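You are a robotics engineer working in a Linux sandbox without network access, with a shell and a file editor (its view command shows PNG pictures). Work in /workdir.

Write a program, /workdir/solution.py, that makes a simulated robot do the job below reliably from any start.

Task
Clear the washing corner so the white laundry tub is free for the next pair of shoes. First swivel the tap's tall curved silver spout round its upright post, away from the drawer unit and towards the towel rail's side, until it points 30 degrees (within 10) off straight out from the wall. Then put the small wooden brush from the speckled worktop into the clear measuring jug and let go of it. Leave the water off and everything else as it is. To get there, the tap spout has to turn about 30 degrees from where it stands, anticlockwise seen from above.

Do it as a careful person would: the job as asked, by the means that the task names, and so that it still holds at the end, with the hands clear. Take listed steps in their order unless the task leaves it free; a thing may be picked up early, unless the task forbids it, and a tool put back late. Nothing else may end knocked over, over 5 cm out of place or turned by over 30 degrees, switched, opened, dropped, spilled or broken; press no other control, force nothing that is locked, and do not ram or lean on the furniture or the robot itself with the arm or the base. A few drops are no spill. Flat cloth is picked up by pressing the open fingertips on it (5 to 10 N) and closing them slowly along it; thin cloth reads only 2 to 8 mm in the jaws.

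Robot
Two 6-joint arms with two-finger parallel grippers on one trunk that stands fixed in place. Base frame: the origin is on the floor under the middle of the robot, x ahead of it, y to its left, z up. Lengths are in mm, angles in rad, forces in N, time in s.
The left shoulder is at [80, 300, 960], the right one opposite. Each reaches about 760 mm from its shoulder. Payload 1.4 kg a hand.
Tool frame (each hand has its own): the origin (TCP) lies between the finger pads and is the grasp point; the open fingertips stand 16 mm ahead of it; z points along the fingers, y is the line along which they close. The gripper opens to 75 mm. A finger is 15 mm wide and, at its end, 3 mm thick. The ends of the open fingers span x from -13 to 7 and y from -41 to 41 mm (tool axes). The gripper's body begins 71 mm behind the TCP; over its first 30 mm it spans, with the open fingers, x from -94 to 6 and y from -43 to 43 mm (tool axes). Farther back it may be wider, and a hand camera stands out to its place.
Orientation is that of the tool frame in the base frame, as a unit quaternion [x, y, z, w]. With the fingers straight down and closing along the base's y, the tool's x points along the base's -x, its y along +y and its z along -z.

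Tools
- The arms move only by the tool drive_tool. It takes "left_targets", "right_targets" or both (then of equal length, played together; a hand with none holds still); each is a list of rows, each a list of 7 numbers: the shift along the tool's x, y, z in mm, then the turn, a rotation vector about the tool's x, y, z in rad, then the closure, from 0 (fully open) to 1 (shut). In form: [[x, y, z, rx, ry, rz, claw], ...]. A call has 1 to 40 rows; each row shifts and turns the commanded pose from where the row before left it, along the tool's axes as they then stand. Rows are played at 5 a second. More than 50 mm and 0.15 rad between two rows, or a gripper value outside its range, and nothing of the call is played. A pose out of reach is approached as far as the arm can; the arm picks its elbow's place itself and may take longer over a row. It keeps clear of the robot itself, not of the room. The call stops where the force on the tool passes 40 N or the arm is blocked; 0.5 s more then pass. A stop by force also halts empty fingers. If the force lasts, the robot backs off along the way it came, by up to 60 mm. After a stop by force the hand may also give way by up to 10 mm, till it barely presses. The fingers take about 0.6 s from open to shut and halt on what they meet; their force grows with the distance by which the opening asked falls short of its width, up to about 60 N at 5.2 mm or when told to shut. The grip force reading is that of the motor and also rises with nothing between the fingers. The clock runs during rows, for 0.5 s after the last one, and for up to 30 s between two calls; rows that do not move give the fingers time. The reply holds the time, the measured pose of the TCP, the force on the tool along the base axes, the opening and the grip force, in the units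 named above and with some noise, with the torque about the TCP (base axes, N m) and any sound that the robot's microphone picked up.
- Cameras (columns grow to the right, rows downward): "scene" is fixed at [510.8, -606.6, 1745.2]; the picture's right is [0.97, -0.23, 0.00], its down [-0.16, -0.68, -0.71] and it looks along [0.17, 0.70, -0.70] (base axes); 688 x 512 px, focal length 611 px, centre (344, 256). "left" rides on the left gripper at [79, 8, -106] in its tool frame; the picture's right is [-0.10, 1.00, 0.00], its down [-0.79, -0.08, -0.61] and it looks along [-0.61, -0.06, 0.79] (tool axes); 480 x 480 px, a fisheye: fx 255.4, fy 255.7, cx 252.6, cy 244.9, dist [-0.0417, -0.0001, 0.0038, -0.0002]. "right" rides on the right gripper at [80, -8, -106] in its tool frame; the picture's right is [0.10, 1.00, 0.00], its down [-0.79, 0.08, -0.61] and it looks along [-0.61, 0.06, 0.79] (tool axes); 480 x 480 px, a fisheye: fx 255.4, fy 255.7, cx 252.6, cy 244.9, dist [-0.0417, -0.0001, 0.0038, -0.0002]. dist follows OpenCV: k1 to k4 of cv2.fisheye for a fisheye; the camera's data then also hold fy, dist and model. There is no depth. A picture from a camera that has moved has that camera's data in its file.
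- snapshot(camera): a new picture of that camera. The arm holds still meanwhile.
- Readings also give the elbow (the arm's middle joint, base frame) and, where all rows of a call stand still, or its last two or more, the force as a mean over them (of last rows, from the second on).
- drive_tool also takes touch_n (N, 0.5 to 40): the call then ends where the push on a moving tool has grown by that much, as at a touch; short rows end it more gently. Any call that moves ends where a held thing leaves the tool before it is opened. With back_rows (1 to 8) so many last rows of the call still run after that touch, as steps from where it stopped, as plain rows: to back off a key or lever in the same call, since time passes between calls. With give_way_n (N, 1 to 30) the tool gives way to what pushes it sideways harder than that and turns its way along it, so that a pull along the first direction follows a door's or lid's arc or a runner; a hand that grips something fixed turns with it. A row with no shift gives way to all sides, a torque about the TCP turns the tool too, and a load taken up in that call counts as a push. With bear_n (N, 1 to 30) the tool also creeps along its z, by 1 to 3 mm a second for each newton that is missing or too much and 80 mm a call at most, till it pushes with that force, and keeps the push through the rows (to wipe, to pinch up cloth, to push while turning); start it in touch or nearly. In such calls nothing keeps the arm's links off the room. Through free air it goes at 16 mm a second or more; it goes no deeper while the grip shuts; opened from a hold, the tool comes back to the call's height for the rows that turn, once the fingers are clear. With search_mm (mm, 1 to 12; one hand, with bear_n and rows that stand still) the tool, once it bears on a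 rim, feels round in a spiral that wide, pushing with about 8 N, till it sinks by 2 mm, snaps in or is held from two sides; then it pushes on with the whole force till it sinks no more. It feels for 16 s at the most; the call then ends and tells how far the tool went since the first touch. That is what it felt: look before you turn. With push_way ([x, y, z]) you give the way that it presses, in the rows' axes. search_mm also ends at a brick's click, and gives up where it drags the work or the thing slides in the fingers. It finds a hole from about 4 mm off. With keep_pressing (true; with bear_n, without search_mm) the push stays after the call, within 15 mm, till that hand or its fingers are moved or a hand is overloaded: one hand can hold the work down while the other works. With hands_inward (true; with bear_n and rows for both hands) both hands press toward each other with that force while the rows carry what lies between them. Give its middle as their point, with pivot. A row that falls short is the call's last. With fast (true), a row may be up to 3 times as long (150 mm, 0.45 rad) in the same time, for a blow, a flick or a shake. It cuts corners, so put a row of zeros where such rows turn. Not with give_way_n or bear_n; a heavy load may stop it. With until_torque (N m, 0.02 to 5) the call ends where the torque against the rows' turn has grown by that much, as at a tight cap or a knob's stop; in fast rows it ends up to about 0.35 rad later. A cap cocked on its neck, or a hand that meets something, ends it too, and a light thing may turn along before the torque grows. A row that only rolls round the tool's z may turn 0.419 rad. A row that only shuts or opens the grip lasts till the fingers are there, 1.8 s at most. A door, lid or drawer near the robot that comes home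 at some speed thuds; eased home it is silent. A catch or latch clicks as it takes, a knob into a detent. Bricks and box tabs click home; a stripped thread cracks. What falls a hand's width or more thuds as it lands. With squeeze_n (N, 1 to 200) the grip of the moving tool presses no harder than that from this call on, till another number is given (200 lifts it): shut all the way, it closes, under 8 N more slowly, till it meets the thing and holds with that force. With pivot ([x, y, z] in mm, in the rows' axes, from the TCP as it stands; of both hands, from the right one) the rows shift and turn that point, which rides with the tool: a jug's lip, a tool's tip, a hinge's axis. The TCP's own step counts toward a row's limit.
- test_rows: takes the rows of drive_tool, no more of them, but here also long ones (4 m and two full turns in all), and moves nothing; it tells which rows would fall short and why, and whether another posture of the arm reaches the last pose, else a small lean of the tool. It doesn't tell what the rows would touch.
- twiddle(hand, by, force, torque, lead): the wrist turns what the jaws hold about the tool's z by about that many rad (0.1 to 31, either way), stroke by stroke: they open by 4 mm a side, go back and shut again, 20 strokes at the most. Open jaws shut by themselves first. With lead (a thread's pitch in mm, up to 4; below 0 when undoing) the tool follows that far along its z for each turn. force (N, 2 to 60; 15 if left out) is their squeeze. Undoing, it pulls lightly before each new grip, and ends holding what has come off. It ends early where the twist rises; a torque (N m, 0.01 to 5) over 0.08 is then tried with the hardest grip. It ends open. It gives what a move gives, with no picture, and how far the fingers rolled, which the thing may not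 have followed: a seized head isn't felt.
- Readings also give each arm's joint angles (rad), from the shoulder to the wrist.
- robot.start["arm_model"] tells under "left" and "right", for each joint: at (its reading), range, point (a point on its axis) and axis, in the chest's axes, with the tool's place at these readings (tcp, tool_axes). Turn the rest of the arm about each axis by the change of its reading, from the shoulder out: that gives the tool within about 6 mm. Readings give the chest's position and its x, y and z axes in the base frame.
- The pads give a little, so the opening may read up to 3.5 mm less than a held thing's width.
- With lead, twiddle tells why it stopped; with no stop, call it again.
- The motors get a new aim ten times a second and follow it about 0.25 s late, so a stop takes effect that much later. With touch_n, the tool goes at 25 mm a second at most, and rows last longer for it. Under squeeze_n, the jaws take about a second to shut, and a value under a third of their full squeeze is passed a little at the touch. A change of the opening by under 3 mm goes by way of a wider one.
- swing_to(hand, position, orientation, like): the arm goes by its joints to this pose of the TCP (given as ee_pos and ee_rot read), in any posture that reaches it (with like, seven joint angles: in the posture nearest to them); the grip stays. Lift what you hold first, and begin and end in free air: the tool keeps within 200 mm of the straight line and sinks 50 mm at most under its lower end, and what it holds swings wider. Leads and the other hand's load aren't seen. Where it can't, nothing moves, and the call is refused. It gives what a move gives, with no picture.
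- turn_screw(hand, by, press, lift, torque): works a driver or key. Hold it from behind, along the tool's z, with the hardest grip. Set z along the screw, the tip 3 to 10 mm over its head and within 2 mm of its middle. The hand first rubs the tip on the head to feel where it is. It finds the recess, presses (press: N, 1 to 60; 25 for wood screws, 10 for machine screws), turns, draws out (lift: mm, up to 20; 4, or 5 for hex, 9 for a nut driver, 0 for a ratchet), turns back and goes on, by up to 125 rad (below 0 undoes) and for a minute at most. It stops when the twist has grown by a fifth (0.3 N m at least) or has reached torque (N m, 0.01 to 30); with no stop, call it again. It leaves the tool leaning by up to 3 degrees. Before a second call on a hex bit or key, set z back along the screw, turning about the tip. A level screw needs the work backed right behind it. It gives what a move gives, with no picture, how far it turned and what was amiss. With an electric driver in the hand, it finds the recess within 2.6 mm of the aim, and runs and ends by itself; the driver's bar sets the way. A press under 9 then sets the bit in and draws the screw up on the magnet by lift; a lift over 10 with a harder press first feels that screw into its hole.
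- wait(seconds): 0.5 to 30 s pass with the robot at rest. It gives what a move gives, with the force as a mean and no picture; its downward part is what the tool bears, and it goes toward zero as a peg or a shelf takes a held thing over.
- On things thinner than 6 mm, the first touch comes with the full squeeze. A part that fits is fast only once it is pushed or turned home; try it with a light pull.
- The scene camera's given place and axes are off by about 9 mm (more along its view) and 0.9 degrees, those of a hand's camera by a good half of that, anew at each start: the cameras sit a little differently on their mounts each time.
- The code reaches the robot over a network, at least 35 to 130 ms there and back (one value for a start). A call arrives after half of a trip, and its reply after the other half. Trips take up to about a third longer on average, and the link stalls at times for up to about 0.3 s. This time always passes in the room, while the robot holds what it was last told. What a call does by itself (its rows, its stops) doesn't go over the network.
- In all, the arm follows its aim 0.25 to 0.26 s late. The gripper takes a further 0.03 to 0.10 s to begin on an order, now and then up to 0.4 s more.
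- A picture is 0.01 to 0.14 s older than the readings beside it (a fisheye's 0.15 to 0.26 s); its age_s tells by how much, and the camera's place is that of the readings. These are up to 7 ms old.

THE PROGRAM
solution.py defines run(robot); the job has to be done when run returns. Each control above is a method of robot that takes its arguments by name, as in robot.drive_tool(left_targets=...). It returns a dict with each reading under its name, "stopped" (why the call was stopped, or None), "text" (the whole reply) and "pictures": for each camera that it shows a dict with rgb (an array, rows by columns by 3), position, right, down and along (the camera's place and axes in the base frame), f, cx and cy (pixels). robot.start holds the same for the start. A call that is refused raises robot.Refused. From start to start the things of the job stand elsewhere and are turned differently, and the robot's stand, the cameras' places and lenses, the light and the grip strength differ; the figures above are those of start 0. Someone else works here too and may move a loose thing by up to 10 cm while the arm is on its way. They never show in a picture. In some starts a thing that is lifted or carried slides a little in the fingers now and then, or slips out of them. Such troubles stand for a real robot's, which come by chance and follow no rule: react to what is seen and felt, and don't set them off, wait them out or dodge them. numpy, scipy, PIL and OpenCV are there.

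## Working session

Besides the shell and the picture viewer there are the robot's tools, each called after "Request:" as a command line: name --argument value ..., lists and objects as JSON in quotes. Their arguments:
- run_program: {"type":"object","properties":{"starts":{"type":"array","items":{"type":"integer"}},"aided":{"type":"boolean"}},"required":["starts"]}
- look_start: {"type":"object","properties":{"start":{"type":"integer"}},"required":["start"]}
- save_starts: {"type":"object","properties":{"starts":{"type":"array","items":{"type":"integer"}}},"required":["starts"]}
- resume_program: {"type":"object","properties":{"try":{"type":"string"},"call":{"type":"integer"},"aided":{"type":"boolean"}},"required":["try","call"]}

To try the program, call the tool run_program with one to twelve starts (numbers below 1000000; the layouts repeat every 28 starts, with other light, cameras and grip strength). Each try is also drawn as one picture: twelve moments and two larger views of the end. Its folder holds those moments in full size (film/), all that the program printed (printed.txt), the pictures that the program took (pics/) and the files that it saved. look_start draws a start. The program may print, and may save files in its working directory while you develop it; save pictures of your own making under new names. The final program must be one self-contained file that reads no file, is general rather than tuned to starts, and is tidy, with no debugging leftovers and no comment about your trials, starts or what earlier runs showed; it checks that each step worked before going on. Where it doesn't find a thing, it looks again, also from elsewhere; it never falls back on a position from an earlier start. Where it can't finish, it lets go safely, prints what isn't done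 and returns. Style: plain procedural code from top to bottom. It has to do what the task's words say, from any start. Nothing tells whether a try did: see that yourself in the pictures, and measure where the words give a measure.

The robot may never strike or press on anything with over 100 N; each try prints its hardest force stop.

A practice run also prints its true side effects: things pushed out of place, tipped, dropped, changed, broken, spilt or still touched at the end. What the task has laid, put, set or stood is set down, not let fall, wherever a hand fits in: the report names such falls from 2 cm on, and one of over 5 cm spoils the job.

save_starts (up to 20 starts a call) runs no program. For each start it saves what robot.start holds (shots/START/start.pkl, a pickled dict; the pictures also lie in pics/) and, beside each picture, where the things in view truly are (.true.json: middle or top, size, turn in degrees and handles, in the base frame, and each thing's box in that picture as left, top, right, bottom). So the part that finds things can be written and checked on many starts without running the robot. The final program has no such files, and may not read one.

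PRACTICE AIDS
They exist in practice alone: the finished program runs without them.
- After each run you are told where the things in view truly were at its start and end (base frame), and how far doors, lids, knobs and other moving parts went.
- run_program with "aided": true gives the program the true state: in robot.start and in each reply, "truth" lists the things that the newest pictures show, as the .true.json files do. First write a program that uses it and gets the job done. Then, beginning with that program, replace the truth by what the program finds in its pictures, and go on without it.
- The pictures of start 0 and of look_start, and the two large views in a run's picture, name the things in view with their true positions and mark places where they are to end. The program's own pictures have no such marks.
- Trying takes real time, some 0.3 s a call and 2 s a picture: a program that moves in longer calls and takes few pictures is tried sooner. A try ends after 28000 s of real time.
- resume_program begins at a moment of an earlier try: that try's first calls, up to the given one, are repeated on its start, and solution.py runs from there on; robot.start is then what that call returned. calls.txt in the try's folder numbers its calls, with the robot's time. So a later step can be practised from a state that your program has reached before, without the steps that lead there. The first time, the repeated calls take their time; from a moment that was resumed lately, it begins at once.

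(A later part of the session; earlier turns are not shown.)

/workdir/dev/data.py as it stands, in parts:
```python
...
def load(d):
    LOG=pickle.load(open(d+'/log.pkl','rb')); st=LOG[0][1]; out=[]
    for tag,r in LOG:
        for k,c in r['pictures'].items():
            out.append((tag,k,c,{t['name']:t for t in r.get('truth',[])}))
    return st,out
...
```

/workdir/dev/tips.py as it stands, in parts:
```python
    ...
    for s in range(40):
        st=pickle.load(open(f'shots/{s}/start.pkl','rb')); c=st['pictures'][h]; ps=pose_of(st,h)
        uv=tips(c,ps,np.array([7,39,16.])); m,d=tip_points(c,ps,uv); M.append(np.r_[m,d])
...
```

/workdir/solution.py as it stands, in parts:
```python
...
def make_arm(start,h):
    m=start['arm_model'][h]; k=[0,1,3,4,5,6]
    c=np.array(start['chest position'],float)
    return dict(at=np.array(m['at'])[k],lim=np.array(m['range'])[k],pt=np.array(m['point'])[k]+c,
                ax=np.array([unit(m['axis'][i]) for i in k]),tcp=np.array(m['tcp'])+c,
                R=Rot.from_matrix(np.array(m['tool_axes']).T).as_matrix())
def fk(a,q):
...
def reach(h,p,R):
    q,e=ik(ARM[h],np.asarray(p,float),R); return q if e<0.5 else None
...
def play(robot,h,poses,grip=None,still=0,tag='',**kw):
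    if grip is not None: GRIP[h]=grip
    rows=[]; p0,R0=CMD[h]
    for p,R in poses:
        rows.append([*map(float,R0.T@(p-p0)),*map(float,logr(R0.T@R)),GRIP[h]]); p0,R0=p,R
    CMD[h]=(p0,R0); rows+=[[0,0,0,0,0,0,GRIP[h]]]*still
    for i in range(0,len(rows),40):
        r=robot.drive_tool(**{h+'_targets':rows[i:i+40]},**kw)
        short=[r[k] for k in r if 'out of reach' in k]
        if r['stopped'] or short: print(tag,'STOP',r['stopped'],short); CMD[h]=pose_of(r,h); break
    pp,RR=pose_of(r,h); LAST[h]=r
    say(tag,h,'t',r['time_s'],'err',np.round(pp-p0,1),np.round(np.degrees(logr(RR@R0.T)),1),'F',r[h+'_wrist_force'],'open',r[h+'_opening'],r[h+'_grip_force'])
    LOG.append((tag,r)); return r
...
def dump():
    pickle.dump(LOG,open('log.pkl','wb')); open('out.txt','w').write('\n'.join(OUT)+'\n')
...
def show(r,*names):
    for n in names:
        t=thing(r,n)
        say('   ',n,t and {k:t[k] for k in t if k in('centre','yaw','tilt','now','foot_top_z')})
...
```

View /workdir/pics/sheet.png

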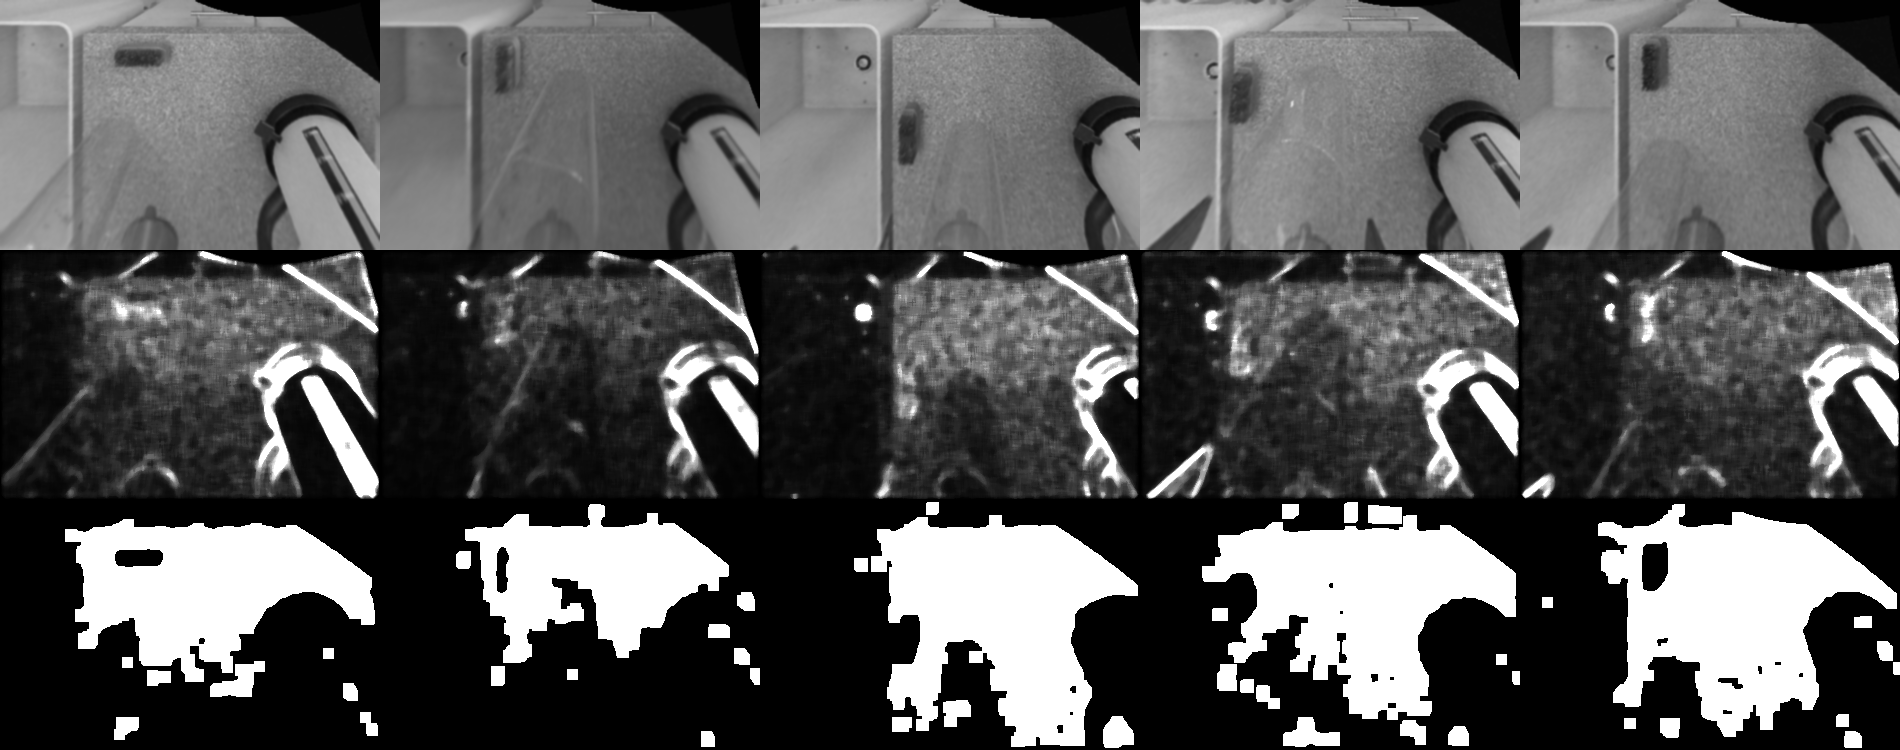

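```bash
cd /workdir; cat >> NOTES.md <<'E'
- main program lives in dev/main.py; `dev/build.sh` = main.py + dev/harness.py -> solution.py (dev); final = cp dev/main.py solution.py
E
cat > dev/main.py <<'E'
"""Swivel the tap's spout, then put the brush into the measuring jug.

The right hand pushes the spout round and then watches the jug from the side.
The left hand takes the brush by one end and lowers it upright into the jug.
Lengths are in mm. Poses are 4 x 4 matrices, in the base frame unless named otherwise.
"""
import cv2
import numpy as np
from scipy.ndimage import distance_transform_edt, map_coordinates
from scipy.optimize import least_squares
from scipy.spatial.transform import Rotation

UP = np.array([0.0, 0.0, 1.0])

# The spout. Heights count from the foot of its post, angles from straight out of the wall.
SPOUT_GOAL = np.radians(30)
SPOUT_SPAN, SPOUT_TUBE, SPOUT_BEND, SPOUT_MOUTH = 190, 11.5, 172, 119
# The jug: radii of foot and rim, height, and how far its handle stands out and up.
JUG_FOOT, JUG_RIM, JUG_HEIGHT, HANDLE_OUT, HANDLE_TOP = 48.5, 59.5, 145, 100, 132
# The brush's corners about its middle, x along it and z towards the bristles.
BRUSH = np.array([[x * i, y * j, z] for i in (-1, 1) for j in (-1, 1) for x, y, z in (
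    (49.1, 8.9, -16.2), (37.9, 16.1, -16.2), (20.7, 17, -16.2), (0, 17, -16.2), (37.4, 12.5, 13.6),
    (49.1, 8.9, 2.6), (37.9, 16.1, 2.6), (20.7, 17, 2.6), (0, 17, 2.6), (12, 12.5, 13.6))])
# The gripper: the point between the fingertips (tool frame), its openings and its squeeze in N.
FINGERTIPS = np.array([6.0, 0.0, 14.0])
WIDE, PICK_OPENING, RELEASE_OPENING, SQUEEZE = 75, 60, 48, 30
# How far each joint stays from its limits when a move is planned, and when it is played (rad).
PLAN_MARGIN = np.array([0.06, 0.06, 0.25, 0.07, 0.06, 0.06])
PLAY_MARGIN = 0.025


# ---------------------------------------------------------------- geometry

def turn(vector):
    return Rotation.from_rotvec(vector).as_matrix()


def euler(axes, *degrees):
    angles = np.stack(np.broadcast_arrays(*degrees), -1)
    return Rotation.from_euler(axes, angles, degrees=True).as_matrix()


def pose(rotation, position):
    frame = np.zeros(np.broadcast_shapes(np.shape(rotation)[:-2], np.shape(position)[:-1]) + (4, 4))
    frame[..., :3, :3], frame[..., :3, 3], frame[..., 3, 3] = rotation, position, 1
    return frame


def shifted(frame, by):
    return pose(frame[..., :3, :3], frame[..., :3, 3] + by)


def place(frame, points):
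    return points @ np.swapaxes(frame[..., :3, :3], -1, -2) + frame[..., None, :3, 3]


def level(angle):
    """The level unit vector at this angle from the base's x."""
    return np.stack([np.cos(angle), np.sin(angle), np.zeros_like(angle)], -1)


def bearing(vector):
    return np.arctan2(vector[..., 1], vector[..., 0])


def facing(position, heading, lean):
    """The tool pose whose fingers lean from straight down towards a heading (both in degrees)."""
    return pose(euler('ZY', heading, 180 - lean), position)


def combinations(*values):
    return np.stack(np.meshgrid(*values, indexing='ij'), -1).reshape(-1, len(values)).astype(float)


def steps(half, step):
    return step * np.arange(-(half // step), half // step + 1)


def finger_points(opening):
    """Points on the finger of the tool's +y side."""
    return np.array([[x, y, 16 - 74 * back] for back in np.linspace(0, 1, 10)
                     for x in (7, -2 - 92 * back) for y in (opening / 2, opening / 2 + 3 + 20 * back)])


def hand_points(opening):
    """Points on the fingers, the gripper's body and the camera, in the tool frame."""
    finger = finger_points(opening)
    body = combinations([7, -44, -94], steps(45, 15), [-60, -75, -90, -130, -170])
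    camera = combinations([35, 64, 94], [-22, 0, 22], [-92, -125])
    return np.concatenate([finger, finger * [1, -1, 1], body, camera])


# ---------------------------------------------------------------- the arms

def read_pose(reply, name):
    return pose(Rotation.from_quat(reply[name + '_ee_rot']).as_matrix(), reply[name + '_ee_pos'])


def make_hand(start, name):
    """All that is known of one arm: its model, its aim (joint angles) and its calibration."""
    model = start['arm_model'][name]
    joints = [i for i, (low, high) in enumerate(model['range']) if high > low]
    chest = np.array(start['chest position'])
    axes = np.array(model['axis'])[joints]
    mount = np.linalg.inv(read_pose(start, name)) @ given_camera(start['pictures'][name])
    hand = {'name': name, 'rest': np.array(model['at'])[joints], 'limits': np.array(model['range'])[joints],
            'points': np.array(model['point'])[joints] + chest,
            'axes': axes / np.linalg.norm(axes, axis=1)[:, None],
            'tool': pose(Rotation.from_matrix(np.transpose(model['tool_axes'])).as_matrix(),
                         model['tcp'] + chest),
            'mount': mount, 'mount shift': None, 'offsets': np.zeros(6), 'sightings': [],
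            'claw': 0.0, 'grip': None, 'reply': start}
    hand['aim'] = hand['rest'].copy()
    note_picture(hand, start['pictures'][name])
    return hand


def forward(hand, angles):
    """For rows of joint angles: the tool poses as they read, and each joint's place and axis."""
    frame = np.tile(np.eye(4), (len(angles), 1, 1))
    points, axes = [], []
    for point, axis, change in zip(hand['points'], hand['axes'], (angles - hand['rest']).T):
        points.append(frame[:, :3, :3] @ point + frame[:, :3, 3])
        axes.append(frame[:, :3, :3] @ axis)
        rotation = turn(change[:, None] * axis)
        frame = frame @ pose(rotation, point - rotation @ point)
    return frame @ hand['tool'], np.stack(points, 1), np.stack(axes, 1)


def truly(hand, frame, axes):
    """The tool pose with the turn that the joints' offsets add to its reading."""
    return pose(turn(hand['offsets'] @ axes) @ frame[..., :3, :3], frame[..., :3, 3])


def tool_poses(hand, angles):
    frames, _, axes = forward(hand, np.atleast_2d(angles))
    return truly(hand, frames, axes)


def tool_pose(hand):
    """Where the tool has got to."""
    return truly(hand, read_pose(hand['reply'], hand['name']), forward(hand, hand['aim'][None])[2][0])


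def solve(hand, targets, margin=PLAN_MARGIN):
    """Joint angles for these tool poses, and which of them are reached."""
    targets = targets.reshape(-1, 4, 4)
    angles = np.tile(hand['rest'], (len(targets), 1))
    for _ in range(40):
        frames, points, axes = forward(hand, angles)
        frames = truly(hand, frames, axes)
        twist = Rotation.from_matrix(targets[:, :3, :3] @ frames[:, :3, :3].transpose(0, 2, 1)).as_rotvec()
        miss = np.concatenate([targets[:, :3, 3] - frames[:, :3, 3], 200 * twist], 1)
        if np.abs(miss).max() < 0.1:
            break
        slopes = np.concatenate([np.cross(axes, frames[:, None, :3, 3] - points), 200 * axes], 2)
        change = np.linalg.solve(slopes @ slopes.transpose(0, 2, 1) + 50 * np.eye(6),
                                 slopes @ miss[..., None])[..., 0]
        change /= np.maximum(1, np.abs(change).max(1, keepdims=True) / 0.4)
        angles = np.clip(angles + change, hand['limits'][:, 0] + margin, hand['limits'][:, 1] - margin)
    return angles, np.linalg.norm(miss, axis=1) < 0.7


def outward(hand, position):
    return bearing(position - hand['points'][0])


def leaned_to_reach(hand, target):
    """Joint angles for the pose, with the fingers leaned away from the shoulder as far as it takes."""
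    axis = level(outward(hand, target[:3, 3]) - np.pi / 2)
    leans = turn(np.radians(np.arange(0, 100, 2))[:, None] * axis)
    angles, reached = solve(hand, pose(leans @ target[:3, :3], target[:3, 3]))
    return angles[reached.argmax()]


def opening(hand):
    return hand['reply'][hand['name'] + '_opening']


def drive(robot, hand, path, **options):
    """Play a path of joint angles and come to rest. Tells whether it ran to its end."""
    name = hand['name']
    frames = forward(hand, np.array([hand['aim'], *path, path[-1]]))[0]
    moves = np.linalg.inv(frames[:-1]) @ frames[1:]
    rows = np.c_[moves[:, :3, 3], Rotation.from_matrix(moves[:, :3, :3]).as_rotvec(),
                 np.full(len(moves), hand['claw'])].tolist()
    for first in range(0, len(rows), 40):
        reply = hand['reply'] = robot.drive_tool(**{name + '_targets': rows[first:first + 40]}, **options)
        if reply['stopped'] or any('out of reach' in key for key in reply):
            print('The', name, 'hand stopped:', reply['stopped'] or 'out of reach')
            hand['aim'] = solve(hand, tool_pose(hand), 0)[0][0]
            return False
    hand['aim'] = path[-1]
    return True


def joint_path(hand, stops, step):
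    """Straight lines in joint angles through the stops, cut into rows of about that many mm."""
    path = []
    for first, last in zip(stops, stops[1:]):
        frames = forward(hand, np.linspace(first, last, 11))[0]
        moves = np.linalg.inv(frames[:-1]) @ frames[1:]
        longest = max(np.linalg.norm(moves[:, :3, 3], axis=1).max(),
                      300 * Rotation.from_matrix(moves[:, :3, :3]).magnitude().max())
        path += list(np.linspace(first, last, int(10 * longest / step) + 2)[1:])
    return np.array(path)


def glide(robot, hand, angles):
    """Go to these joint angles through free air."""
    return drive(robot, hand, joint_path(hand, [hand['aim'], angles], 35))


def move(robot, hand, target, step=12, **options):
    """Go to a nearby pose along a straight line."""
    start = tool_poses(hand, hand['aim'])[0]
    way = target[:3, 3] - start[:3, 3]
    twist = Rotation.from_matrix(target[:3, :3] @ start[:3, :3].T).as_rotvec()
    shares = np.linspace(0, 1, int(np.linalg.norm(way) / 25) + 2)[1:, None]
    stops = solve(hand, pose(turn(shares * twist) @ start[:3, :3], start[:3, 3] + shares * way), PLAY_MARGIN)[0]
    return drive(robot, hand, joint_path(hand, [hand['aim'], *stops], step), **options)


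def lag(hand):
    """How far the tool rests behind its aim."""
    return tool_poses(hand, hand['aim'])[0, :3, 3] - tool_pose(hand)[:3, 3]


def approach(robot, hand, target, heights):
    """Come down on a pose by stages, each aimed to make up for the lag after the one before."""
    for height in heights:
        wanted = shifted(target, height * UP)
        if np.abs(wanted[:3, 3] - tool_pose(hand)[:3, 3]).max() > 1.5:
            if not move(robot, hand, shifted(wanted, np.clip(lag(hand), -15, 15)), 8):
                return False
    return True


def set_opening(robot, hand, width):
    """Open the jaws to that width, or with 0 close them on what lies between them."""
    hand['claw'], hand['grip'] = 1 - width / WIDE, None
    return drive(robot, hand, [hand['aim']] * 3, squeeze_n=SQUEEZE)


# ---------------------------------------------------------------- the hand cameras

def given_camera(picture):
    axes = np.transpose([picture['right'], picture['down'], picture['along']])
    return pose(Rotation.from_matrix(axes).as_matrix(), picture['position'])


def lens(view, angle):
    return 1 + np.polyval([*view['dist'][::-1], 0], angle ** 2)


def project(view, points):
    local = (points - view['camera'][:3, 3]) @ view['camera'][:3, :3]
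    radius = np.hypot(local[..., :1], local[..., 1:2]) + 1e-9
    angle = np.minimum(np.arctan2(radius, local[..., 2:]), 1.7)
    return local[..., :2] / radius * angle * lens(view, angle) * [view['f'], view['fy']] + [view['cx'], view['cy']]


def rays(view, pixels):
    flat = (pixels - [view['cx'], view['cy']]) / [view['f'], view['fy']]
    radius = angle = np.linalg.norm(flat, axis=-1, keepdims=True) + 1e-9
    for _ in range(8):
        angle = radius / lens(view, angle)
    return np.concatenate([flat / radius * np.sin(angle), np.cos(angle)], -1) @ view['camera'][:3, :3].T


def sample(view, image, points):
    """The image's values where these points show; nan outside it."""
    pixels = project(view, points)
    return map_coordinates(image, [pixels[..., 1], pixels[..., 0]], order=1, cval=np.nan)


def grown(mask, size):
    return cv2.dilate(mask.astype(np.uint8), np.ones((size, size), np.uint8)) > 0


def opened(mask, size):
    return cv2.morphologyEx(mask.astype(np.uint8), cv2.MORPH_OPEN, np.ones((size, size), np.uint8)) > 0


def locate_view(hand, view):
    """Give the view its calibrated camera pose, and mark what the hand and the lens's edge hide."""
    calibrated = hand['mount shift'] is not None
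    view['tool'] = truly(hand, view['read'], view['axes'])
    view['camera'] = view['tool'] @ shifted(hand['mount'], hand['mount shift'] if calibrated else 0)
    hidden = np.zeros(view['rgb'].shape[:2], np.uint8)
    finger = finger_points(view['opening'])
    for part in (finger, finger * [1, -1, 1], combinations([10], steps(50, 25), [-58, -95, -150])):
        outline = cv2.convexHull(project(view, place(view['tool'], part)).astype(np.int32))
        cv2.fillConvexPoly(hidden, outline, 1)
    black = cv2.blur(view['rgb'].max(2), (5, 5)) < 14
    rows, columns = np.indices(hidden.shape)
    black &= np.hypot(columns - view['cx'], rows - view['cy']) > 0.8 * view['f']
    black[[0, -1]] = black[:, [0, -1]] = True
    view['hidden'] = grown(hidden, 9 if calibrated else 31) | grown(black, 9)


def room_twist(view):
    """The turn that lines the picture's straight edges up with the room's axes, and its weight."""
    grey = cv2.cvtColor(view['rgb'], cv2.COLOR_RGB2GRAY)
    grey = np.clip(grey * (170 / np.percentile(grey, 70)), 0, 255).astype(np.uint8)
    lines = cv2.createLineSegmentDetector(cv2.LSD_REFINE_STD, 0.8, 0.6, 1.0).detect(grey)[0].reshape(-1, 2, 2)
    lengths = np.linalg.norm(lines[:, 0] - lines[:, 1], axis=1)
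    middles = np.clip(lines.mean(1).astype(int), 0, len(grey) - 1)
    keep = (lengths > 14) & ~grown(view['hidden'], 5)[middles[:, 1], middles[:, 0]]
    ends, lengths = rays(view, lines[keep]), lengths[keep]
    normals, middles = np.cross(ends[:, 0], ends[:, 1]), ends.mean(1)
    normals /= np.linalg.norm(normals, axis=1)[:, None]
    spread = np.hypot(0.5 / lengths, 0.008)

    def slants(twist):
        axes = np.swapaxes(turn(twist), -1, -2)
        return normals @ axes / np.sqrt(np.maximum(1 - (middles @ axes) ** 2, 0.05))

    twists = np.radians(combinations(*[steps(8, 1)] * 3))
    votes = np.exp(-0.5 * (np.abs(slants(twists)).min(2) / np.hypot(spread, 0.012)) ** 2) @ lengths
    twist = twists[(votes - 4000 * (twists ** 2).sum(1)).argmax()]
    for _ in range(8):
        nearest = np.arange(len(lengths)), np.abs(slants(twist)).argmin(1)
        miss = slants(twist)[nearest]
        slopes = np.stack([(slants(twist + 1e-4 * axis)[nearest] - miss) / 1e-4 for axis in np.eye(3)], 1)
        weights = 1 / (spread * (1 + (miss / spread / 1.5) ** 2)) ** 2
        normal = slopes.T @ (slopes * weights[:, None]) + 200 * np.eye(3)
        twist = twist - np.linalg.solve(normal, slopes.T @ (weights * miss) + 200 * twist)
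    return twist, np.linalg.inv(np.linalg.inv(normal) + np.radians(0.5) ** 2 * np.eye(3))


def note_picture(hand, picture):
    """Make a view of a picture, and learn from its straight edges how far the joints read off."""
    view = dict(picture, opening=opening(hand), axes=forward(hand, hand['aim'][None])[2][0],
                read=given_camera(picture) @ np.linalg.inv(hand['mount']))
    locate_view(hand, view)
    twist, weight = room_twist(view)
    hand['sightings'].append((view['axes'], twist + hand['offsets'] @ view['axes'], weight))
    for _ in range(6):
        normal, total = np.diag(np.radians([0.7, 0.7, 0.7, 2.5, 2.5, 2.5]) ** -2), np.zeros(6)
        for axes, twist, weight in hand['sightings']:
            miss = twist - hand['offsets'] @ axes
            pull = axes @ weight / (1 + miss @ weight @ miss / 6)
            normal, total = normal + pull @ axes.T, total + pull @ twist
        hand['offsets'] = np.linalg.solve(normal, total)
    locate_view(hand, view)
    return view


def look(robot, hand):
    return note_picture(hand, robot.snapshot(camera=hand['name'])['pictures'][hand['name']])


def mount_shift(views):
    """How far the camera sits off its given place, from where the open fingertips show."""
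    view = views[0]
    grey = np.max([cv2.cvtColor(other['rgb'], cv2.COLOR_RGB2GRAY) for other in views], 0)
    tips = []
    for side in (-39, 39):
        left, top = project(view, place(view['tool'], FINGERTIPS + [0, side, 0]))[0].astype(int) - 28
        patch = cv2.resize(grey[top:top + 64, left:left + 56], None, fx=4, fy=4, interpolation=cv2.INTER_CUBIC)
        _, labels = cv2.connectedComponents((patch < np.percentile(patch, [4, 70]).mean()).astype(np.uint8))
        rows, columns = np.nonzero(labels == 1 + np.bincount(labels[-1], minlength=2)[1:].argmax())
        apex = np.array([columns[rows <= rows.min() + 6].mean(), rows.min()])
        tips.append([left, top] + (apex + 0.5) / 4 - 0.5)
    ways = rays(view, np.array(tips)) @ view['tool'][:3, :3]
    ranges = np.linalg.lstsq(np.c_[-ways[0], ways[1]], [0, 78, 0], rcond=None)[0]
    camera = (np.linalg.inv(view['tool']) @ view['camera'])[:3, 3]
    shift = FINGERTIPS - camera - ranges @ ways / 2
    return shift if np.linalg.norm(shift) < 22 else np.zeros(3)


def look_round(robot, hand, targets):
    """Views from these poses in free air. The first such round also calibrates the camera's place."""
    views = []
    for target in targets:
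        glide(robot, hand, leaned_to_reach(hand, target))
        views.append(look(robot, hand))
    if hand['mount shift'] is None:
        hand['mount shift'] = mount_shift(views)
    for view in views:
        locate_view(hand, view)
    return views


def colours(view):
    """How green and how yellow each pixel is against the picture's own cast, and the smoothed picture."""
    rgb = cv2.GaussianBlur(view['rgb'].astype(np.float32), (0, 0), 1.0) + 3
    red, green, blue = np.log(rgb).transpose(2, 0, 1)
    plain = (rgb.min(2) > 50) & (rgb.max(2) < 252)
    greenness, yellowness = green - red, (red + green) / 2 - blue
    return greenness - np.median(greenness[plain]), yellowness - np.median(yellowness[plain]), rgb, plain


# ---------------------------------------------------------------- the spout

def glitter(view):
    """The strong edges, in which chrome is rich and the wall is poor."""
    grey = cv2.GaussianBlur(view['rgb'].astype(np.float32).mean(2), (0, 0), 0.8)
    wall = cv2.medianBlur(grey.astype(np.uint8), 41) + 20.0
    edges = np.hypot(cv2.Sobel(grey, -1, 1, 0), cv2.Sobel(grey, -1, 0, 1)) / 8 / wall
    return np.where(view['hidden'], np.nan, np.clip((edges - 0.008) / 0.03, 0, 1))


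def spout_match(view, edges, spouts, gap):
    """How well spouts (rows of the post's x, y, z and the angle) cover the edges."""
    bend, half = np.linspace(0, np.pi, 16), SPOUT_SPAN / 2
    out = np.r_[np.zeros(9), half - half * np.cos(bend), np.full(5, SPOUT_SPAN)]
    up = np.r_[np.linspace(10, SPOUT_BEND, 10)[:-1], SPOUT_BEND + half * np.sin(bend),
               np.linspace(SPOUT_BEND, SPOUT_MOUTH + 3, 6)[1:]]
    line = spouts[:, None, :3] - out[:, None] * level(spouts[:, 3:]) + up[:, None] * UP
    across = np.cross(np.gradient(line, axis=1), line - view['camera'][:3, 3])
    across /= np.linalg.norm(across, axis=2, keepdims=True) + 1e-9
    score = 0
    for side in (-across, across):
        inside = sample(view, edges, line + side * (SPOUT_TUBE - 0.4 * gap))
        score = score + np.nan_to_num(inside - sample(view, edges, line + side * (SPOUT_TUBE + gap))).mean(1) / 2
    mouth = sample(view, edges, line[:, -1] + 0.4 * gap * UP) - sample(view, edges, line[:, -1] - (gap + 13) * UP)
    return score + 0.05 * np.nan_to_num(mouth)


def find_spout(views, guesses):
    """The spout that matches best, starting from the best of the guesses; None if none does."""
    edges = [glitter(view) for view in views]

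    def best(spouts, gap):
        scores = np.mean([spout_match(view, image, spouts, gap) for view, image in zip(views, edges)], 0)
        return spouts[scores.argmax()], scores.max()

    spout, score = best(guesses, 16)
    nearby = combinations(*[steps(2, 1)] * 4) / [1, 1, 1, SPOUT_SPAN]
    for step, gap in ((8, 10), (8, 10), (4, 7), (4, 7), (2, 5), (2, 5), (1, 4)):
        spout, score = best(spout + step * nearby, gap)
    return spout if score > 0.25 else None


def search_spout(robot, hand):
    """Look for the spout ahead of the arm, from two sides and if need be from two more."""
    x, y, z = hand['points'][1]
    guesses = combinations(x + np.arange(700, 1050, 25), y + steps(240, 15), z + steps(60, 30),
                           np.radians(np.arange(-30, 76, 15)))
    for places in (((520, 120, -15), (520, -150, 15)), ((560, -20, -5), (500, -230, 30))):
        views = look_round(robot, hand, [facing([x + ahead, y + aside, z + 130], heading, 80)
                                         for ahead, aside, heading in places])
        spout = find_spout(views, guesses)
        if spout is not None:
            return spout, views
    return None, []


def push_pose(hand, spout, angle, aside):
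    """The tool pose with the nozzle, at that angle of the spout, between the open fingers."""
    nozzle = spout[:3] - SPOUT_SPAN * level(angle) + (SPOUT_MOUTH + 28) * UP
    heading = np.degrees(outward(hand, nozzle) - aside / np.linalg.norm((nozzle - hand['points'][0])[:2]))
    frame = facing(nozzle, heading, 108)
    targets = shifted(frame, -combinations([-3], [aside], np.arange(6, 60, 2)) @ frame[:3, :3].T)
    return targets[solve(hand, targets, 0.08)[1].argmax()]


def push_spout(robot, hand, spout, views):
    """Straddle the nozzle and push it round to the goal with the side of one finger."""
    back = np.array([0, 0, -70])
    ready = push_pose(hand, spout, spout[3], 0) @ pose(np.eye(3), back)
    glide(robot, hand, leaned_to_reach(hand, ready))
    spout = find_spout(views + [look(robot, hand)], spout[None])
    if spout is None:
        return
    target = push_pose(hand, spout, spout[3], 0)
    aside = np.sign(SPOUT_GOAL - spout[3]) * (WIDE / 2 - SPOUT_TUBE - 2)
    if move(robot, hand, target):
        for share in (0, 0.35, 0.7, 0.9, 1, 1):
            target = push_pose(hand, spout, spout[3] + share * (SPOUT_GOAL - spout[3]), aside)
            trailing = np.clip(lag(hand) @ target[:3, 1], -20, 20)
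            if not move(robot, hand, shifted(target, trailing * target[:3, 1]), 6):
                break
        target = tool_pose(hand) @ pose(np.eye(3), [0, 0.8 * aside, -10])
        move(robot, hand, target)
    move(robot, hand, target @ pose(np.eye(3), back), 20)


def swivel_spout(robot, hand):
    """Turn the spout till the pictures show it at the goal. Tells whether they do."""
    for pushes in range(4):
        spout, views = search_spout(robot, hand)
        if spout is None:
            print('The spout is not to be seen.')
            return False
        miss = abs(np.degrees(spout[3] - SPOUT_GOAL))
        print(f'The spout stands at {np.degrees(spout[3]):.0f} degrees.')
        if miss < 5 or pushes == 3:
            return miss < 8
        push_spout(robot, hand, spout, views)


# ---------------------------------------------------------------- finding the jug

def jug_radius(height):
    return JUG_FOOT + (JUG_RIM - JUG_FOOT) * np.clip(height / JUG_HEIGHT, 0, 1)


def tint(view):
    """The faint green that the clear jug adds; nan where the picture is dark or coloured."""
    greenness, yellowness, rgb, _ = colours(view)
    spoilt = (rgb.min(2) < 45) | (rgb.max(2) > 256) | (np.abs(yellowness) > 0.12) | (greenness > 0.12)
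    smooth = cv2.medianBlur(np.clip(128 + 1000 * greenness, 0, 255).astype(np.uint8), 5)
    return np.where(grown(opened(spoilt, 3), 7) | view['hidden'], np.nan, smooth - 128.0)


def jug_match(view, feet, gaps):
    """How much greener the picture is just inside the outlines of jugs on these feet than outside."""
    if 'tint' not in view:
        view['tint'] = tint(view)
    way = view['camera'][:3, 3] - feet
    seen_radius = JUG_FOOT + (JUG_RIM - JUG_FOOT) * way[:, 2:] / JUG_HEIGHT
    side = np.arccos(np.clip(seen_radius / np.hypot(way[:, :1], way[:, 1:2]), 0, 1))
    share, one = np.linspace(0.05, 0.95, 12), np.ones(12)
    ways = level(bearing(way)[:, None] + np.concatenate(
        [side * one, -side * one, side * (2 * share - 1), side + 2 * (np.pi - side) * share], 1))
    heights = JUG_HEIGHT * np.r_[share, share, 0 * one, one][:, None]
    outline = feet[:, None] + jug_radius(heights) * ways + heights * UP
    out = ways + 0.7 * np.r_[0 * one, 0 * one, -one, one][:, None] * UP
    rises = [sample(view, view['tint'], outline - gap * out) - sample(view, view['tint'], outline + gap * out)
             for gap in gaps]
    return np.nan_to_num(np.clip(rises, -25, 25)).mean((0, 2))


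def find_jug(views, near, reach):
    """The middle of the jug's foot, within reach of a place on the worktop, and how clearly it shows."""
    foot = near
    for half, step, rise, gaps in ((reach, 8, 0, (6, 12)), (12, 3, 6, (3, 5, 8)), (3, 1, 2, (2, 3, 4, 6))):
        feet = foot + combinations(steps(half, step), steps(half, step), steps(rise, step))
        scores = np.mean([jug_match(view, feet, gaps) for view in views], 0)
        scores -= 0.005 * (feet[:, 2] - near[2]) ** 2
        foot = feet[scores.argmax()]
    return foot, scores.max()


def find_handle(views, foot):
    """The angle at which the jug's handle stands out: where an upright green ridge shows."""
    angles = np.radians(np.arange(0, 360, 4))
    bars = foot + (HANDLE_OUT - 7) * level(angles)[:, None] + np.linspace(40, 120, 9)[:, None] * UP
    votes = 0
    for view in views:
        aside = 16 * level(bearing(bars - view['camera'][:3, 3]) + np.pi / 2)
        middle, one, other = (sample(view, view['tint'], bars + by) for by in (0, aside, -aside))
        votes = votes + np.nan_to_num(np.clip(middle - np.maximum(one, other), -20, 20)).mean(1)
    return angles[votes.argmax()]


def watch_jug(robot, hand, room):
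    """Bring the free hand's camera round to the jug's side and note where it sees the jug."""
    foot = room['jug']
    position = np.array([min(foot[0], 640), room['side'] - 200, foot[2] + 260])
    views = look_round(robot, hand, [facing(position, np.degrees(bearing(foot - position)), 45)])
    room['watched'] = find_jug(views, foot, 24)[0]


def jug_moved(robot, hand, room):
    views = [look(robot, hand)]
    foot, score = find_jug(views, room['watched'], 130)
    moved = np.linalg.norm(foot - room['watched']) > 18 and score > 1.2 * find_jug(views, room['watched'], 0)[1]
    if moved:
        print('The jug has been moved.')
    return moved


# ---------------------------------------------------------------- finding the brush

def brush_outline(view):
    """The brush's middle in the picture and points on the free part of its outline, or None."""
    greenness, yellowness, rgb, plain = colours(view)
    warm = rgb[..., :2].mean(2)
    excess = warm - np.median((warm / rgb[..., 2])[plain]) * rgb[..., 2]
    brown = (yellowness > 0.17) & (greenness < 0.05) & (excess > 0.09 * np.median(rgb[plain]))
    brown = opened(~opened(~brown, 3), 3)
    count, labels = cv2.connectedComponents(brown.astype(np.uint8))
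    wood = np.bincount(labels[brown & (greenness < -0.12) & (yellowness > 0.4)], minlength=count)
    if wood.max() < 25:
        return None
    view['brush'] = labels == wood.argmax()
    pixels = np.argwhere(view['brush'])[:, ::-1]
    rim = np.zeros(brown.shape, np.uint8)
    cv2.polylines(rim, [cv2.convexHull(pixels.astype(np.int32))], True, 1)
    outline = np.argwhere((rim > 0) & ~view['hidden'])[:, ::-1]
    return (pixels.mean(0), outline[::max(1, len(outline) // 60)]) if len(outline) > 30 else None


def outline_miss(view, outline, brush):
    """How far each point of the outline lies outside the picture of a brush in that pose (pixels)."""
    corners = project(view, place(brush, BRUSH))
    corners = corners[cv2.convexHull(corners.astype(np.float32), returnPoints=False)[:, 0]]
    edges = np.roll(corners, -1, 0) - corners
    normals = edges[:, ::-1] * [1, -1] / np.linalg.norm(edges, axis=1)[:, None]
    return (outline @ normals.T - (corners * normals).sum(1)).max(1) + 0.5


def fit_brush(sights, guess, axes, spread):
    """The brush's pose that fits the (view, outline) pairs best, and what misfit is left.

    It may shift and turn from the guess along and about the axes by about spread (mm, degrees).
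    """
    def changed(change):
        change = change * spread
        rotation = turn(axes @ np.radians(change[3:]))
        return pose(rotation @ guess[:3, :3], guess[:3, 3] + axes @ change[:3])

    def misses(change):
        return np.concatenate([outline_miss(view, outline, changed(change)) for view, outline in sights]
                              + [2 * change])

    fit = least_squares(misses, np.zeros(6), loss='soft_l1', max_nfev=40)
    return changed(fit.x), fit.cost / len(fit.fun)


def find_lying_brush(views, top, doubt):
    """The pose of the brush on a worktop of about that height, whichever side is up, or None."""
    found = [(view, brush_outline(view)) for view in views]
    sights = [(view, seen[1]) for view, seen in found if seen]
    if not sights:
        return None
    view, outline = max(sights, key=lambda sight: len(sight[1]))
    ways = rays(view, outline)
    flat = view['camera'][:3, 3] + ways * (top + 16 - view['camera'][2, 3]) / ways[:, 2:]
    yaw = np.degrees(bearing(np.linalg.svd(flat - flat.mean(0))[2][0]))
    fits = [fit_brush(sights, pose(euler('ZX', yaw, roll), flat.mean(0)), np.eye(3), [40, 40, doubt, 1, 1, 40])
            for roll in (0, 90, 180, 270)]
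    return fits[np.argmin([misfit for _, misfit in fits] * np.array([0.7, 1, 1, 1]))][0]


def brush_middle(views):
    """Where the lines of sight to the brush meet, or None if fewer than two views show it."""
    found = [(view, brush_outline(view)) for view in views]
    sights = [(view['camera'][:3, 3], rays(view, seen[0])) for view, seen in found if seen]
    if len(sights) < 2:
        return None
    across = [np.eye(3) - np.outer(way, way) for _, way in sights]
    return np.linalg.solve(sum(across), sum(plane @ eye for plane, (eye, _) in zip(across, sights)))


def check_grip(hand, view):
    """Measure anew how the brush sits in the jaws (tool frame). Tells whether it is still there."""
    seen = brush_outline(view)
    if not 20 < opening(hand) < 42 or seen is None:
        print('The brush is not in the jaws.')
        hand['grip'] = None
        return False
    brush = fit_brush([(view, seen[1])], view['tool'] @ hand['grip'], view['tool'][:3, :3], [12, 1.5, 8, 3, 12, 3])[0]
    hand['grip'] = np.linalg.inv(view['tool']) @ brush
    return True


# ---------------------------------------------------------------- the worktop

def map_worktop(view, room, top):
    """Note the worktop's front and side edges, from its speckle, and the dark things that stand on it."""
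    xs, ys = np.arange(400, 900, 2), np.arange(-200, 560, 2)
    cells = combinations(xs, ys, [top]).reshape(len(xs), len(ys), 3)
    shade = np.nan_to_num(sample(view, np.log(view['rgb'].mean(2) + 10), cells)).astype(np.float32)
    shade = cv2.GaussianBlur(shade, (0, 0), 0.8)
    speckle = np.log(np.abs(cv2.Sobel(shade, -1, 1, 1)) + 0.003)

    def first_rise(profile):
        return 15 + np.convolve(profile, np.r_[np.ones(15), -np.ones(15)], 'valid').argmax()

    beside = np.abs(ys - room['jug'][1] - 50) < 100
    front = first_rise(np.median(speckle[:100, beside], 1))
    side = first_rise(np.median(speckle[front + 5:front + 60, ys < room['jug'][1] + 30], 0))
    dark = cv2.medianBlur(shade, 5) < np.median(shade[front:front + 100, beside]) - 0.65
    ignored = view['hidden'] | grown(view.get('brush', view['hidden']), 15)
    dark &= sample(view, ignored.astype(float), cells) == 0
    dark[:front + 10] = dark[:, :side + 15] = False
    room.update({'top': top, 'front': xs[front] + 12, 'side': ys[side] + 5, 'corner': np.array([xs[0], ys[0]]),
                 'free': 2 * distance_transform_edt(~opened(dark, 4))})


def clearance(room, points, hollow=False):
    """How far the nearest of the points stays from the jug and the other things on the worktop."""
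    x, y, z = np.moveaxis((points - room['jug']) @ turn(room['handle'] * UP), -1, 0)
    beyond = np.hypot(x, y) - jug_radius(z)
    wall = np.hypot(beyond if hollow else np.maximum(beyond, 0), np.maximum(z - JUG_HEIGHT, 0))
    handle = np.max([x - HANDLE_OUT, JUG_RIM - x, np.abs(y) - 12, z - HANDLE_TOP], 0)
    cells = np.clip((points[..., :2] - room['corner']) / 2, 0, np.array(room['free'].shape) - 1).astype(int)
    others = np.maximum(room['free'][cells[..., 0], cells[..., 1]], z - 250)
    return np.min([wall, handle, others], 0).min(-1)


def survey(robot, hand, room):
    """Look over the worktop and note where the jug stands. Gives the brush's middle and the views."""
    x, y, z = hand['points'][1]
    for places in (((380, -100, -15), (400, -260, 0), (390, 40, -30)),
                   ((360, -40, -10), (450, -200, -10), (330, -160, 10))):
        views = look_round(robot, hand, [facing([x + ahead, y + aside, z + 160], heading, 30)
                                         for ahead, aside, heading in places])
        middle = brush_middle(views)
        if middle is None:
            continue
        top = room.get('top') or place(find_lying_brush(views, middle[2] - 16, 20), BRUSH)[:, 2].min()
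        foot, score = find_jug(views, np.array([x + 600, y - 130, top]), 250)
        if score > 5 and all(find_jug([view], foot, 0)[1] > 0.5 * score for view in views):
            room.update({'jug': foot, 'handle': find_handle(views, foot)})
            map_worktop(views[0], room, top)
            return middle, views
    return None, []


def travel(robot, hand, room, angles):
    """Go to these joint angles, lifting the hand just enough to keep it and the brush off everything."""
    holding = hand['grip'] is not None
    points = hand_points(opening(hand))
    if holding:
        points = np.concatenate([points, place(hand['grip'], BRUSH)])
    ends = tool_poses(hand, [hand['aim'], angles])
    options = []
    for height in ends[:, 2, 3].max() + np.arange(0, 250, 25):
        raised = [leaned_to_reach(hand, shifted(end, (height - end[2, 3]) * UP)) if height > end[2, 3] + 1 else stop
                  for end, stop in zip(ends, (hand['aim'], angles))]
        stops = [hand['aim'], *raised, angles]
        swept = place(tool_poses(hand, [hand['aim'], *joint_path(hand, stops, 10)]), points)
        gaps = np.minimum(clearance(room, swept), swept[..., 2].min(1) - room['top'] + 8)
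        options.append((gaps.min(), stops))
        if gaps.min() > min(22, gaps[0] - 2, gaps[-1] - 2):
            break
    stops = max(options, key=lambda option: option[0])[1]
    return drive(robot, hand, joint_path(hand, stops, 20 if holding else 32))


# ---------------------------------------------------------------- moving the brush

def pinch_turn(yaw, roll, pitch):
    """The tool's turn for a brush that lies along yaw; pitch points the fingers that way (degrees)."""
    return euler('ZXY', yaw, roll, -pitch) @ np.diag([1, -1, -1])


def pinches(ends, alongs, pitches, rolls):
    """Tool poses that pinch a brush lying at the origin along x, and how awkward each of them is."""
    end, along, pitch, roll = combinations(ends, alongs, pitches, rolls).T
    rotation = pinch_turn(end, roll, pitch)
    frames = pose(rotation, along[:, None] * level(np.radians(end)) - rotation @ FINGERTIPS)
    lowest = place(frames, hand_points(PICK_OPENING))[..., 2].min(1)
    frames = shifted(frames, (2 - lowest[:, None]) * UP)
    upper_tip = place(frames, FINGERTIPS + [[0, -17, 0], [0, 17, 0]])[..., 2].max(1)
    return frames, np.abs(roll) + 3 * np.maximum(upper_tip - 12, 0), along, pitch


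def end_pinches(pitches, rolls):
    """Pinches near one end, which let the brush hang upright when the hand leans over the jug."""
    frames, cost, _, pitch = pinches([0, 180], [-26], pitches, rolls)
    return frames, cost + 0.7 * np.abs(pitch - 22)


def pinch_costs(hand, room, targets, cost):
    """The costs raised where the hand comes near anything, and endless where the arm does not reach."""
    gap = clearance(room, place(targets, hand_points(PICK_OPENING)))
    reached = solve(hand, targets)[1] & solve(hand, shifted(targets, 20 * UP), 0.04)[1]
    return np.where(reached, cost + 2 * np.maximum(20 - gap, 0) + 10 * np.maximum(5 - gap, 0), np.inf)


def plan_pinch(hand, room, brush, patience):
    """The best pinch of the lying brush and whether it is one by the end, or (None, False)."""
    ground = pose(turn(bearing(brush[:3, 0]) * UP), [*brush[:2, 3], place(brush, BRUSH)[:, 2].min()])
    frames, cost = end_pinches(np.arange(-10, 31, 4), steps(24, 4))
    cost = pinch_costs(hand, room, ground @ frames, cost)
    if cost.min() < patience:
        return ground @ frames[cost.argmin()], True
    frames, cost, along, pitch = pinches([0, 180], [-22, -5, 10, 24], np.arange(-50, 31, 4), steps(35, 5))
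    cost = pinch_costs(hand, room, ground @ frames, cost + 0.3 * np.abs(along - 5) + 0.2 * np.abs(pitch))
    return (ground @ frames[cost.argmin()] if cost.min() < 150 else None), False


def pick_up(robot, hand, watcher, room, brush, patience):
    """Take the brush, checking from close by where it lies. Tells whether it is held by its end."""
    set_opening(robot, hand, PICK_OPENING)
    target, by_end = plan_pinch(hand, room, brush, patience)
    for _ in range(4):
        if target is None or not travel(robot, hand, room, leaned_to_reach(hand, shifted(target, 55 * UP))):
            return False
        brush = find_lying_brush([look(robot, hand)], room['top'], 5)
        if brush is None or jug_moved(robot, watcher, room):
            return False
        before = target
        target, by_end = plan_pinch(hand, room, brush, patience + 10 * by_end)
        if target is not None and np.abs((target - before) * [60, 60, 60, 1]).max() < 20:
            break
    else:
        return False
    if not approach(robot, hand, target, [22]):
        return False
    latest = find_lying_brush([look(robot, hand)], place(brush, BRUSH)[:, 2].min(), 3)
    if latest is None or np.linalg.norm(latest[:3, 3] - brush[:3, 3]) > 12:
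        print('The brush has been moved.')
        return False
    target = shifted(target, latest[:3, 3] - brush[:3, 3])
    approach(robot, hand, target, [8, 0, 0])
    set_opening(robot, hand, 0)
    grip = np.linalg.inv(tool_pose(hand)) @ latest
    hand['grip'] = shifted(grip, [0, -grip[1, 3], 0])
    move(robot, hand, shifted(tool_pose(hand), 30 * UP))
    return check_grip(hand, look(robot, hand)) and by_end


def plan_set_down(hand, room):
    """The tool pose that lays the held brush on a free spot where its end is easy to take, or None."""
    grip, here = hand['grip'], tool_pose(hand)[:3, 3]
    spots = combinations(room['front'] + np.arange(40, 120, 12), room['side'] + np.arange(50, 400, 25),
                         [room['top']], [-120, -105, -90, -75, -60])
    spots[:, 3] += np.degrees(outward(hand, spots[:, :3]))
    grounds = pose(turn(np.radians(spots[:, 3:]) * UP), spots[:, :3])
    corners = place(grounds, BRUSH + 17 * UP)
    inside = np.minimum(corners[..., 0] - room['front'], corners[..., 1] - room['side']).min(1)
    free = (inside > 18) & (clearance(room, corners) > 25)
    if not free.any():
        return None
    grounds = grounds[free]
    cost = 0.03 * np.linalg.norm(spots[free, :3] - here, axis=1) + 0.4 * np.maximum(40 - inside[free], 0)

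    frames, awkward = end_pinches([12, 22], steps(16, 8))
    retakes = pinch_costs(hand, room, (grounds[:, None] @ frames).reshape(-1, 4, 4), np.tile(awkward, len(grounds)))
    cost += np.minimum(retakes.reshape(len(grounds), -1).min(1), 100)

    along = grip[:3, 0] * np.sign(grip[0, 0])
    end, roll = combinations([0, 180], steps(16, 8)).T
    rotation = pinch_turn(end, roll, np.degrees(np.arctan2(along[2], along[0])))
    frames = pose(rotation, -rotation @ grip[:3, 3])
    lowest = place(frames, np.concatenate([place(grip, BRUSH), hand_points(PICK_OPENING)]))[..., 2].min(1)
    targets = (grounds[:, None] @ shifted(frames, (2 - lowest[:, None]) * UP)).reshape(-1, 4, 4)
    cost = pinch_costs(hand, room, targets, (cost[:, None] + 0.6 * np.abs(roll)).ravel())
    return targets[cost.argmin()] if np.isfinite(cost.min()) else None


def set_down(robot, hand, room, fallback):
    """Lay the held brush on the worktop: on a handier spot, else with the fallback pose."""
    target = plan_set_down(hand, room)
    if target is None:
        target = fallback
    for _ in range(2):
        if (travel(robot, hand, room, solve(hand, shifted(target, 20 * UP), PLAY_MARGIN)[0][0])
                or opening(hand) < 20):
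            break
    if opening(hand) > 20:
        approach(robot, hand, target, [8, 0, 0])
    set_opening(robot, hand, PICK_OPENING)


def plan_lowering(hand, room):
    """The tool poses over and in the jug that bring the held brush nearest to its floor, or None."""
    foot, brush = room['jug'], place(hand['grip'], BRUSH)
    swing, lean, past = combinations(steps(30, 15), np.arange(40, 109, 4), np.arange(-50, 41, 6)).T
    heading = outward(hand, foot) + np.radians(swing)
    above = facing(foot + past[:, None] * level(heading), np.degrees(heading), lean)
    above = shifted(above, (foot[2] + JUG_HEIGHT + 22 - place(above, brush)[..., 2].min(1))[:, None] * UP)
    depth, going, roomy = np.zeros(len(above)), solve(hand, above)[1], np.full(len(above), 25.0)
    fingers = hand_points(RELEASE_OPENING)
    for down in np.arange(5, JUG_HEIGHT + 12, 5):
        frames = shifted(above[going], -down * UP)
        gap = clearance(room, place(frames, brush), True)
        fits = (gap > 10) & (clearance(room, place(frames, fingers), True) > 7)
        going[going] = fits
        depth[going], roomy[going] = down, np.minimum(roomy[going], gap[fits])
    inside = shifted(above, -depth[:, None] * UP)
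    merit = np.where(solve(hand, inside)[1], depth + 1.5 * roomy - 0.15 * np.abs(swing), 0)
    best = merit.argmax()
    return (above[best], inside[best]) if merit[best] > 100 else None


def lower_into_jug(robot, hand, watcher, room):
    """Carry the brush over the jug, lower it in and let go. It stays in the jaws if that cannot be done."""
    for _ in range(4):
        foot = room['jug']
        heading = outward(hand, foot)
        short = np.clip(foot[0] - room['front'] - 70, 30, 130)
        lookout = facing(foot - short * level(heading) + (JUG_HEIGHT + 115) * UP, np.degrees(heading), 52)
        travel(robot, hand, room, leaned_to_reach(hand, lookout))
        view = look(robot, hand)
        if not check_grip(hand, view):
            return
        room['jug'], score = find_jug([view], foot, 130)
        if score < 4:
            room['jug'] = foot
            return
        if np.linalg.norm(room['jug'] - foot) > 25:
            room['handle'] = find_handle([view], room['jug'])
            watch_jug(robot, watcher, room)
            continue
        room['watched'] = find_jug([look(robot, watcher)], room['watched'], 24)[0]
        plan = plan_lowering(hand, room)
        if plan is None:
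            return
        above, inside = plan
        planned = place(hand['grip'], BRUSH)
        travel(robot, hand, room, solve(hand, above)[0][0])
        if not check_grip(hand, look(robot, hand)):
            return
        if np.abs(place(hand['grip'], BRUSH) - planned).max() > 8 or jug_moved(robot, watcher, room):
            continue
        depth = above[2, 3] - inside[2, 3]
        if approach(robot, hand, inside, [depth - 12, 0.5 * depth, 12, 0]):
            set_opening(robot, hand, RELEASE_OPENING)
            robot.wait(seconds=1)
        move(robot, hand, shifted(above, -(hand['grip'] is None) * 30 * UP), 15)
        if hand['grip'] is None:
            return


def put_brush_in_jug(robot, hand, watcher):
    """Work at it till the pictures show the brush in the jug. Tells whether they do."""
    room = {}
    for attempt in range(9):
        middle, views = survey(robot, hand, room)
        if middle is None:
            print('The brush and the jug are not both to be seen.')
            return False
        if np.linalg.norm((middle - room['jug'])[:2]) < JUG_FOOT:
            return middle[2] < room['jug'][2] + JUG_HEIGHT
        if attempt == 8 or abs(middle[2] - room['top'] - 16) > 40:
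            return False
        watch_jug(robot, watcher, room)
        brush = find_lying_brush(views, room['top'], 5)
        by_end = pick_up(robot, hand, watcher, room, brush, 28 + 8 * attempt)
        taken_at = shifted(tool_pose(hand), -22 * UP)
        if by_end:
            lower_into_jug(robot, hand, watcher, room)
        if hand['grip'] is not None:
            set_down(robot, hand, room, taken_at)
        if hand['claw'] == 1:
            set_opening(robot, hand, PICK_OPENING)
        here = tool_pose(hand)
        travel(robot, hand, room, leaned_to_reach(hand, shifted(here, (room['top'] + 240 - here[2, 3]) * UP)))


def run(robot):
    left, right = make_hand(robot.start, 'left'), make_hand(robot.start, 'right')
    parked = {}
    for hand in (right, left):
        parked[hand['name']] = leaned_to_reach(hand, shifted(tool_pose(hand), 150 * UP))
        glide(robot, hand, parked[hand['name']])
    if not swivel_spout(robot, right):
        print('Not done: the spout is not at its goal, and the brush is not in the jug.')
    elif not put_brush_in_jug(robot, left, right):
        print('Not done: the brush is not in the jug.')
    else:
        print('Done: the spout is turned and the brush is in the jug.')
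    for hand in (right, left):
        glide(robot, hand, parked[hand['name']])
E
cat > dev/harness.py <<'E'


# ======== dev harness
import pickle, traceback, time, sys
np.set_printoptions(precision=1, suppress=True, linewidth=200)
LOG = []; OUT = []; TRUTH = {}
def say(*a): OUT.append(' '.join(str(x) for x in a))
def _axis(t):
    a = np.radians(t['yaw']); return np.r_[np.array(t['centre'][:2]) - 14.4 * np.array([np.cos(a), np.sin(a)]), t['foot_top_z'][0]]
class _Robot:
    def __init__(s, r): s.r = r; s.start = r.start; s.Refused = r.Refused; LOG.append(('start', {}, r.start)); s.note(r.start)
    def note(s, out):
        for t in out.get('truth', []) or []:
            o = TRUTH.get(t['name']); TRUTH[t['name']] = t
            key = lambda t: (t.get('centre'), t.get('yaw'), t.get('tilt'), t.get('now'))
            if o is None and t['name'] in ('suede brush', 'measuring jug') or o is not None and key(o) != key(t): say('      TRUTH', t['name'], *key(t))
    def __getattr__(s, n):
        def f(**k):
            out = getattr(s.r, n)(**k); LOG.append((n, k, out))
            if n == 'drive_tool':
                h = 'left' if 'left_targets' in k else 'right'
                say('   #%d' % (len(LOG) - 1), out['time_s'], h[0], len(k[h + '_targets']), np.round(out[h + '_ee_pos']), 'F', np.round(out[h + '_wrist_force']), 'o', out[h + '_opening'], out['stopped'] or '', *[(x, out[x]) for x in out if 'sound' in x or 'heard' in x or 'out of reach' in x])
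            else: say('   #%d' % (len(LOG) - 1), n, k)
            s.note(out); return out
        return f
def _wrap(name, show):
    fn = globals()[name]
    def g(*a, **k):
        t0 = time.process_time(); r = fn(*a, **k)
        try: say(name, '%.1fs' % (time.process_time() - t0), show(r, *a))
        except Exception as e: say(name, 'show failed', repr(e))
        return r
    globals()[name] = g
def _T(n): return TRUTH.get(n)
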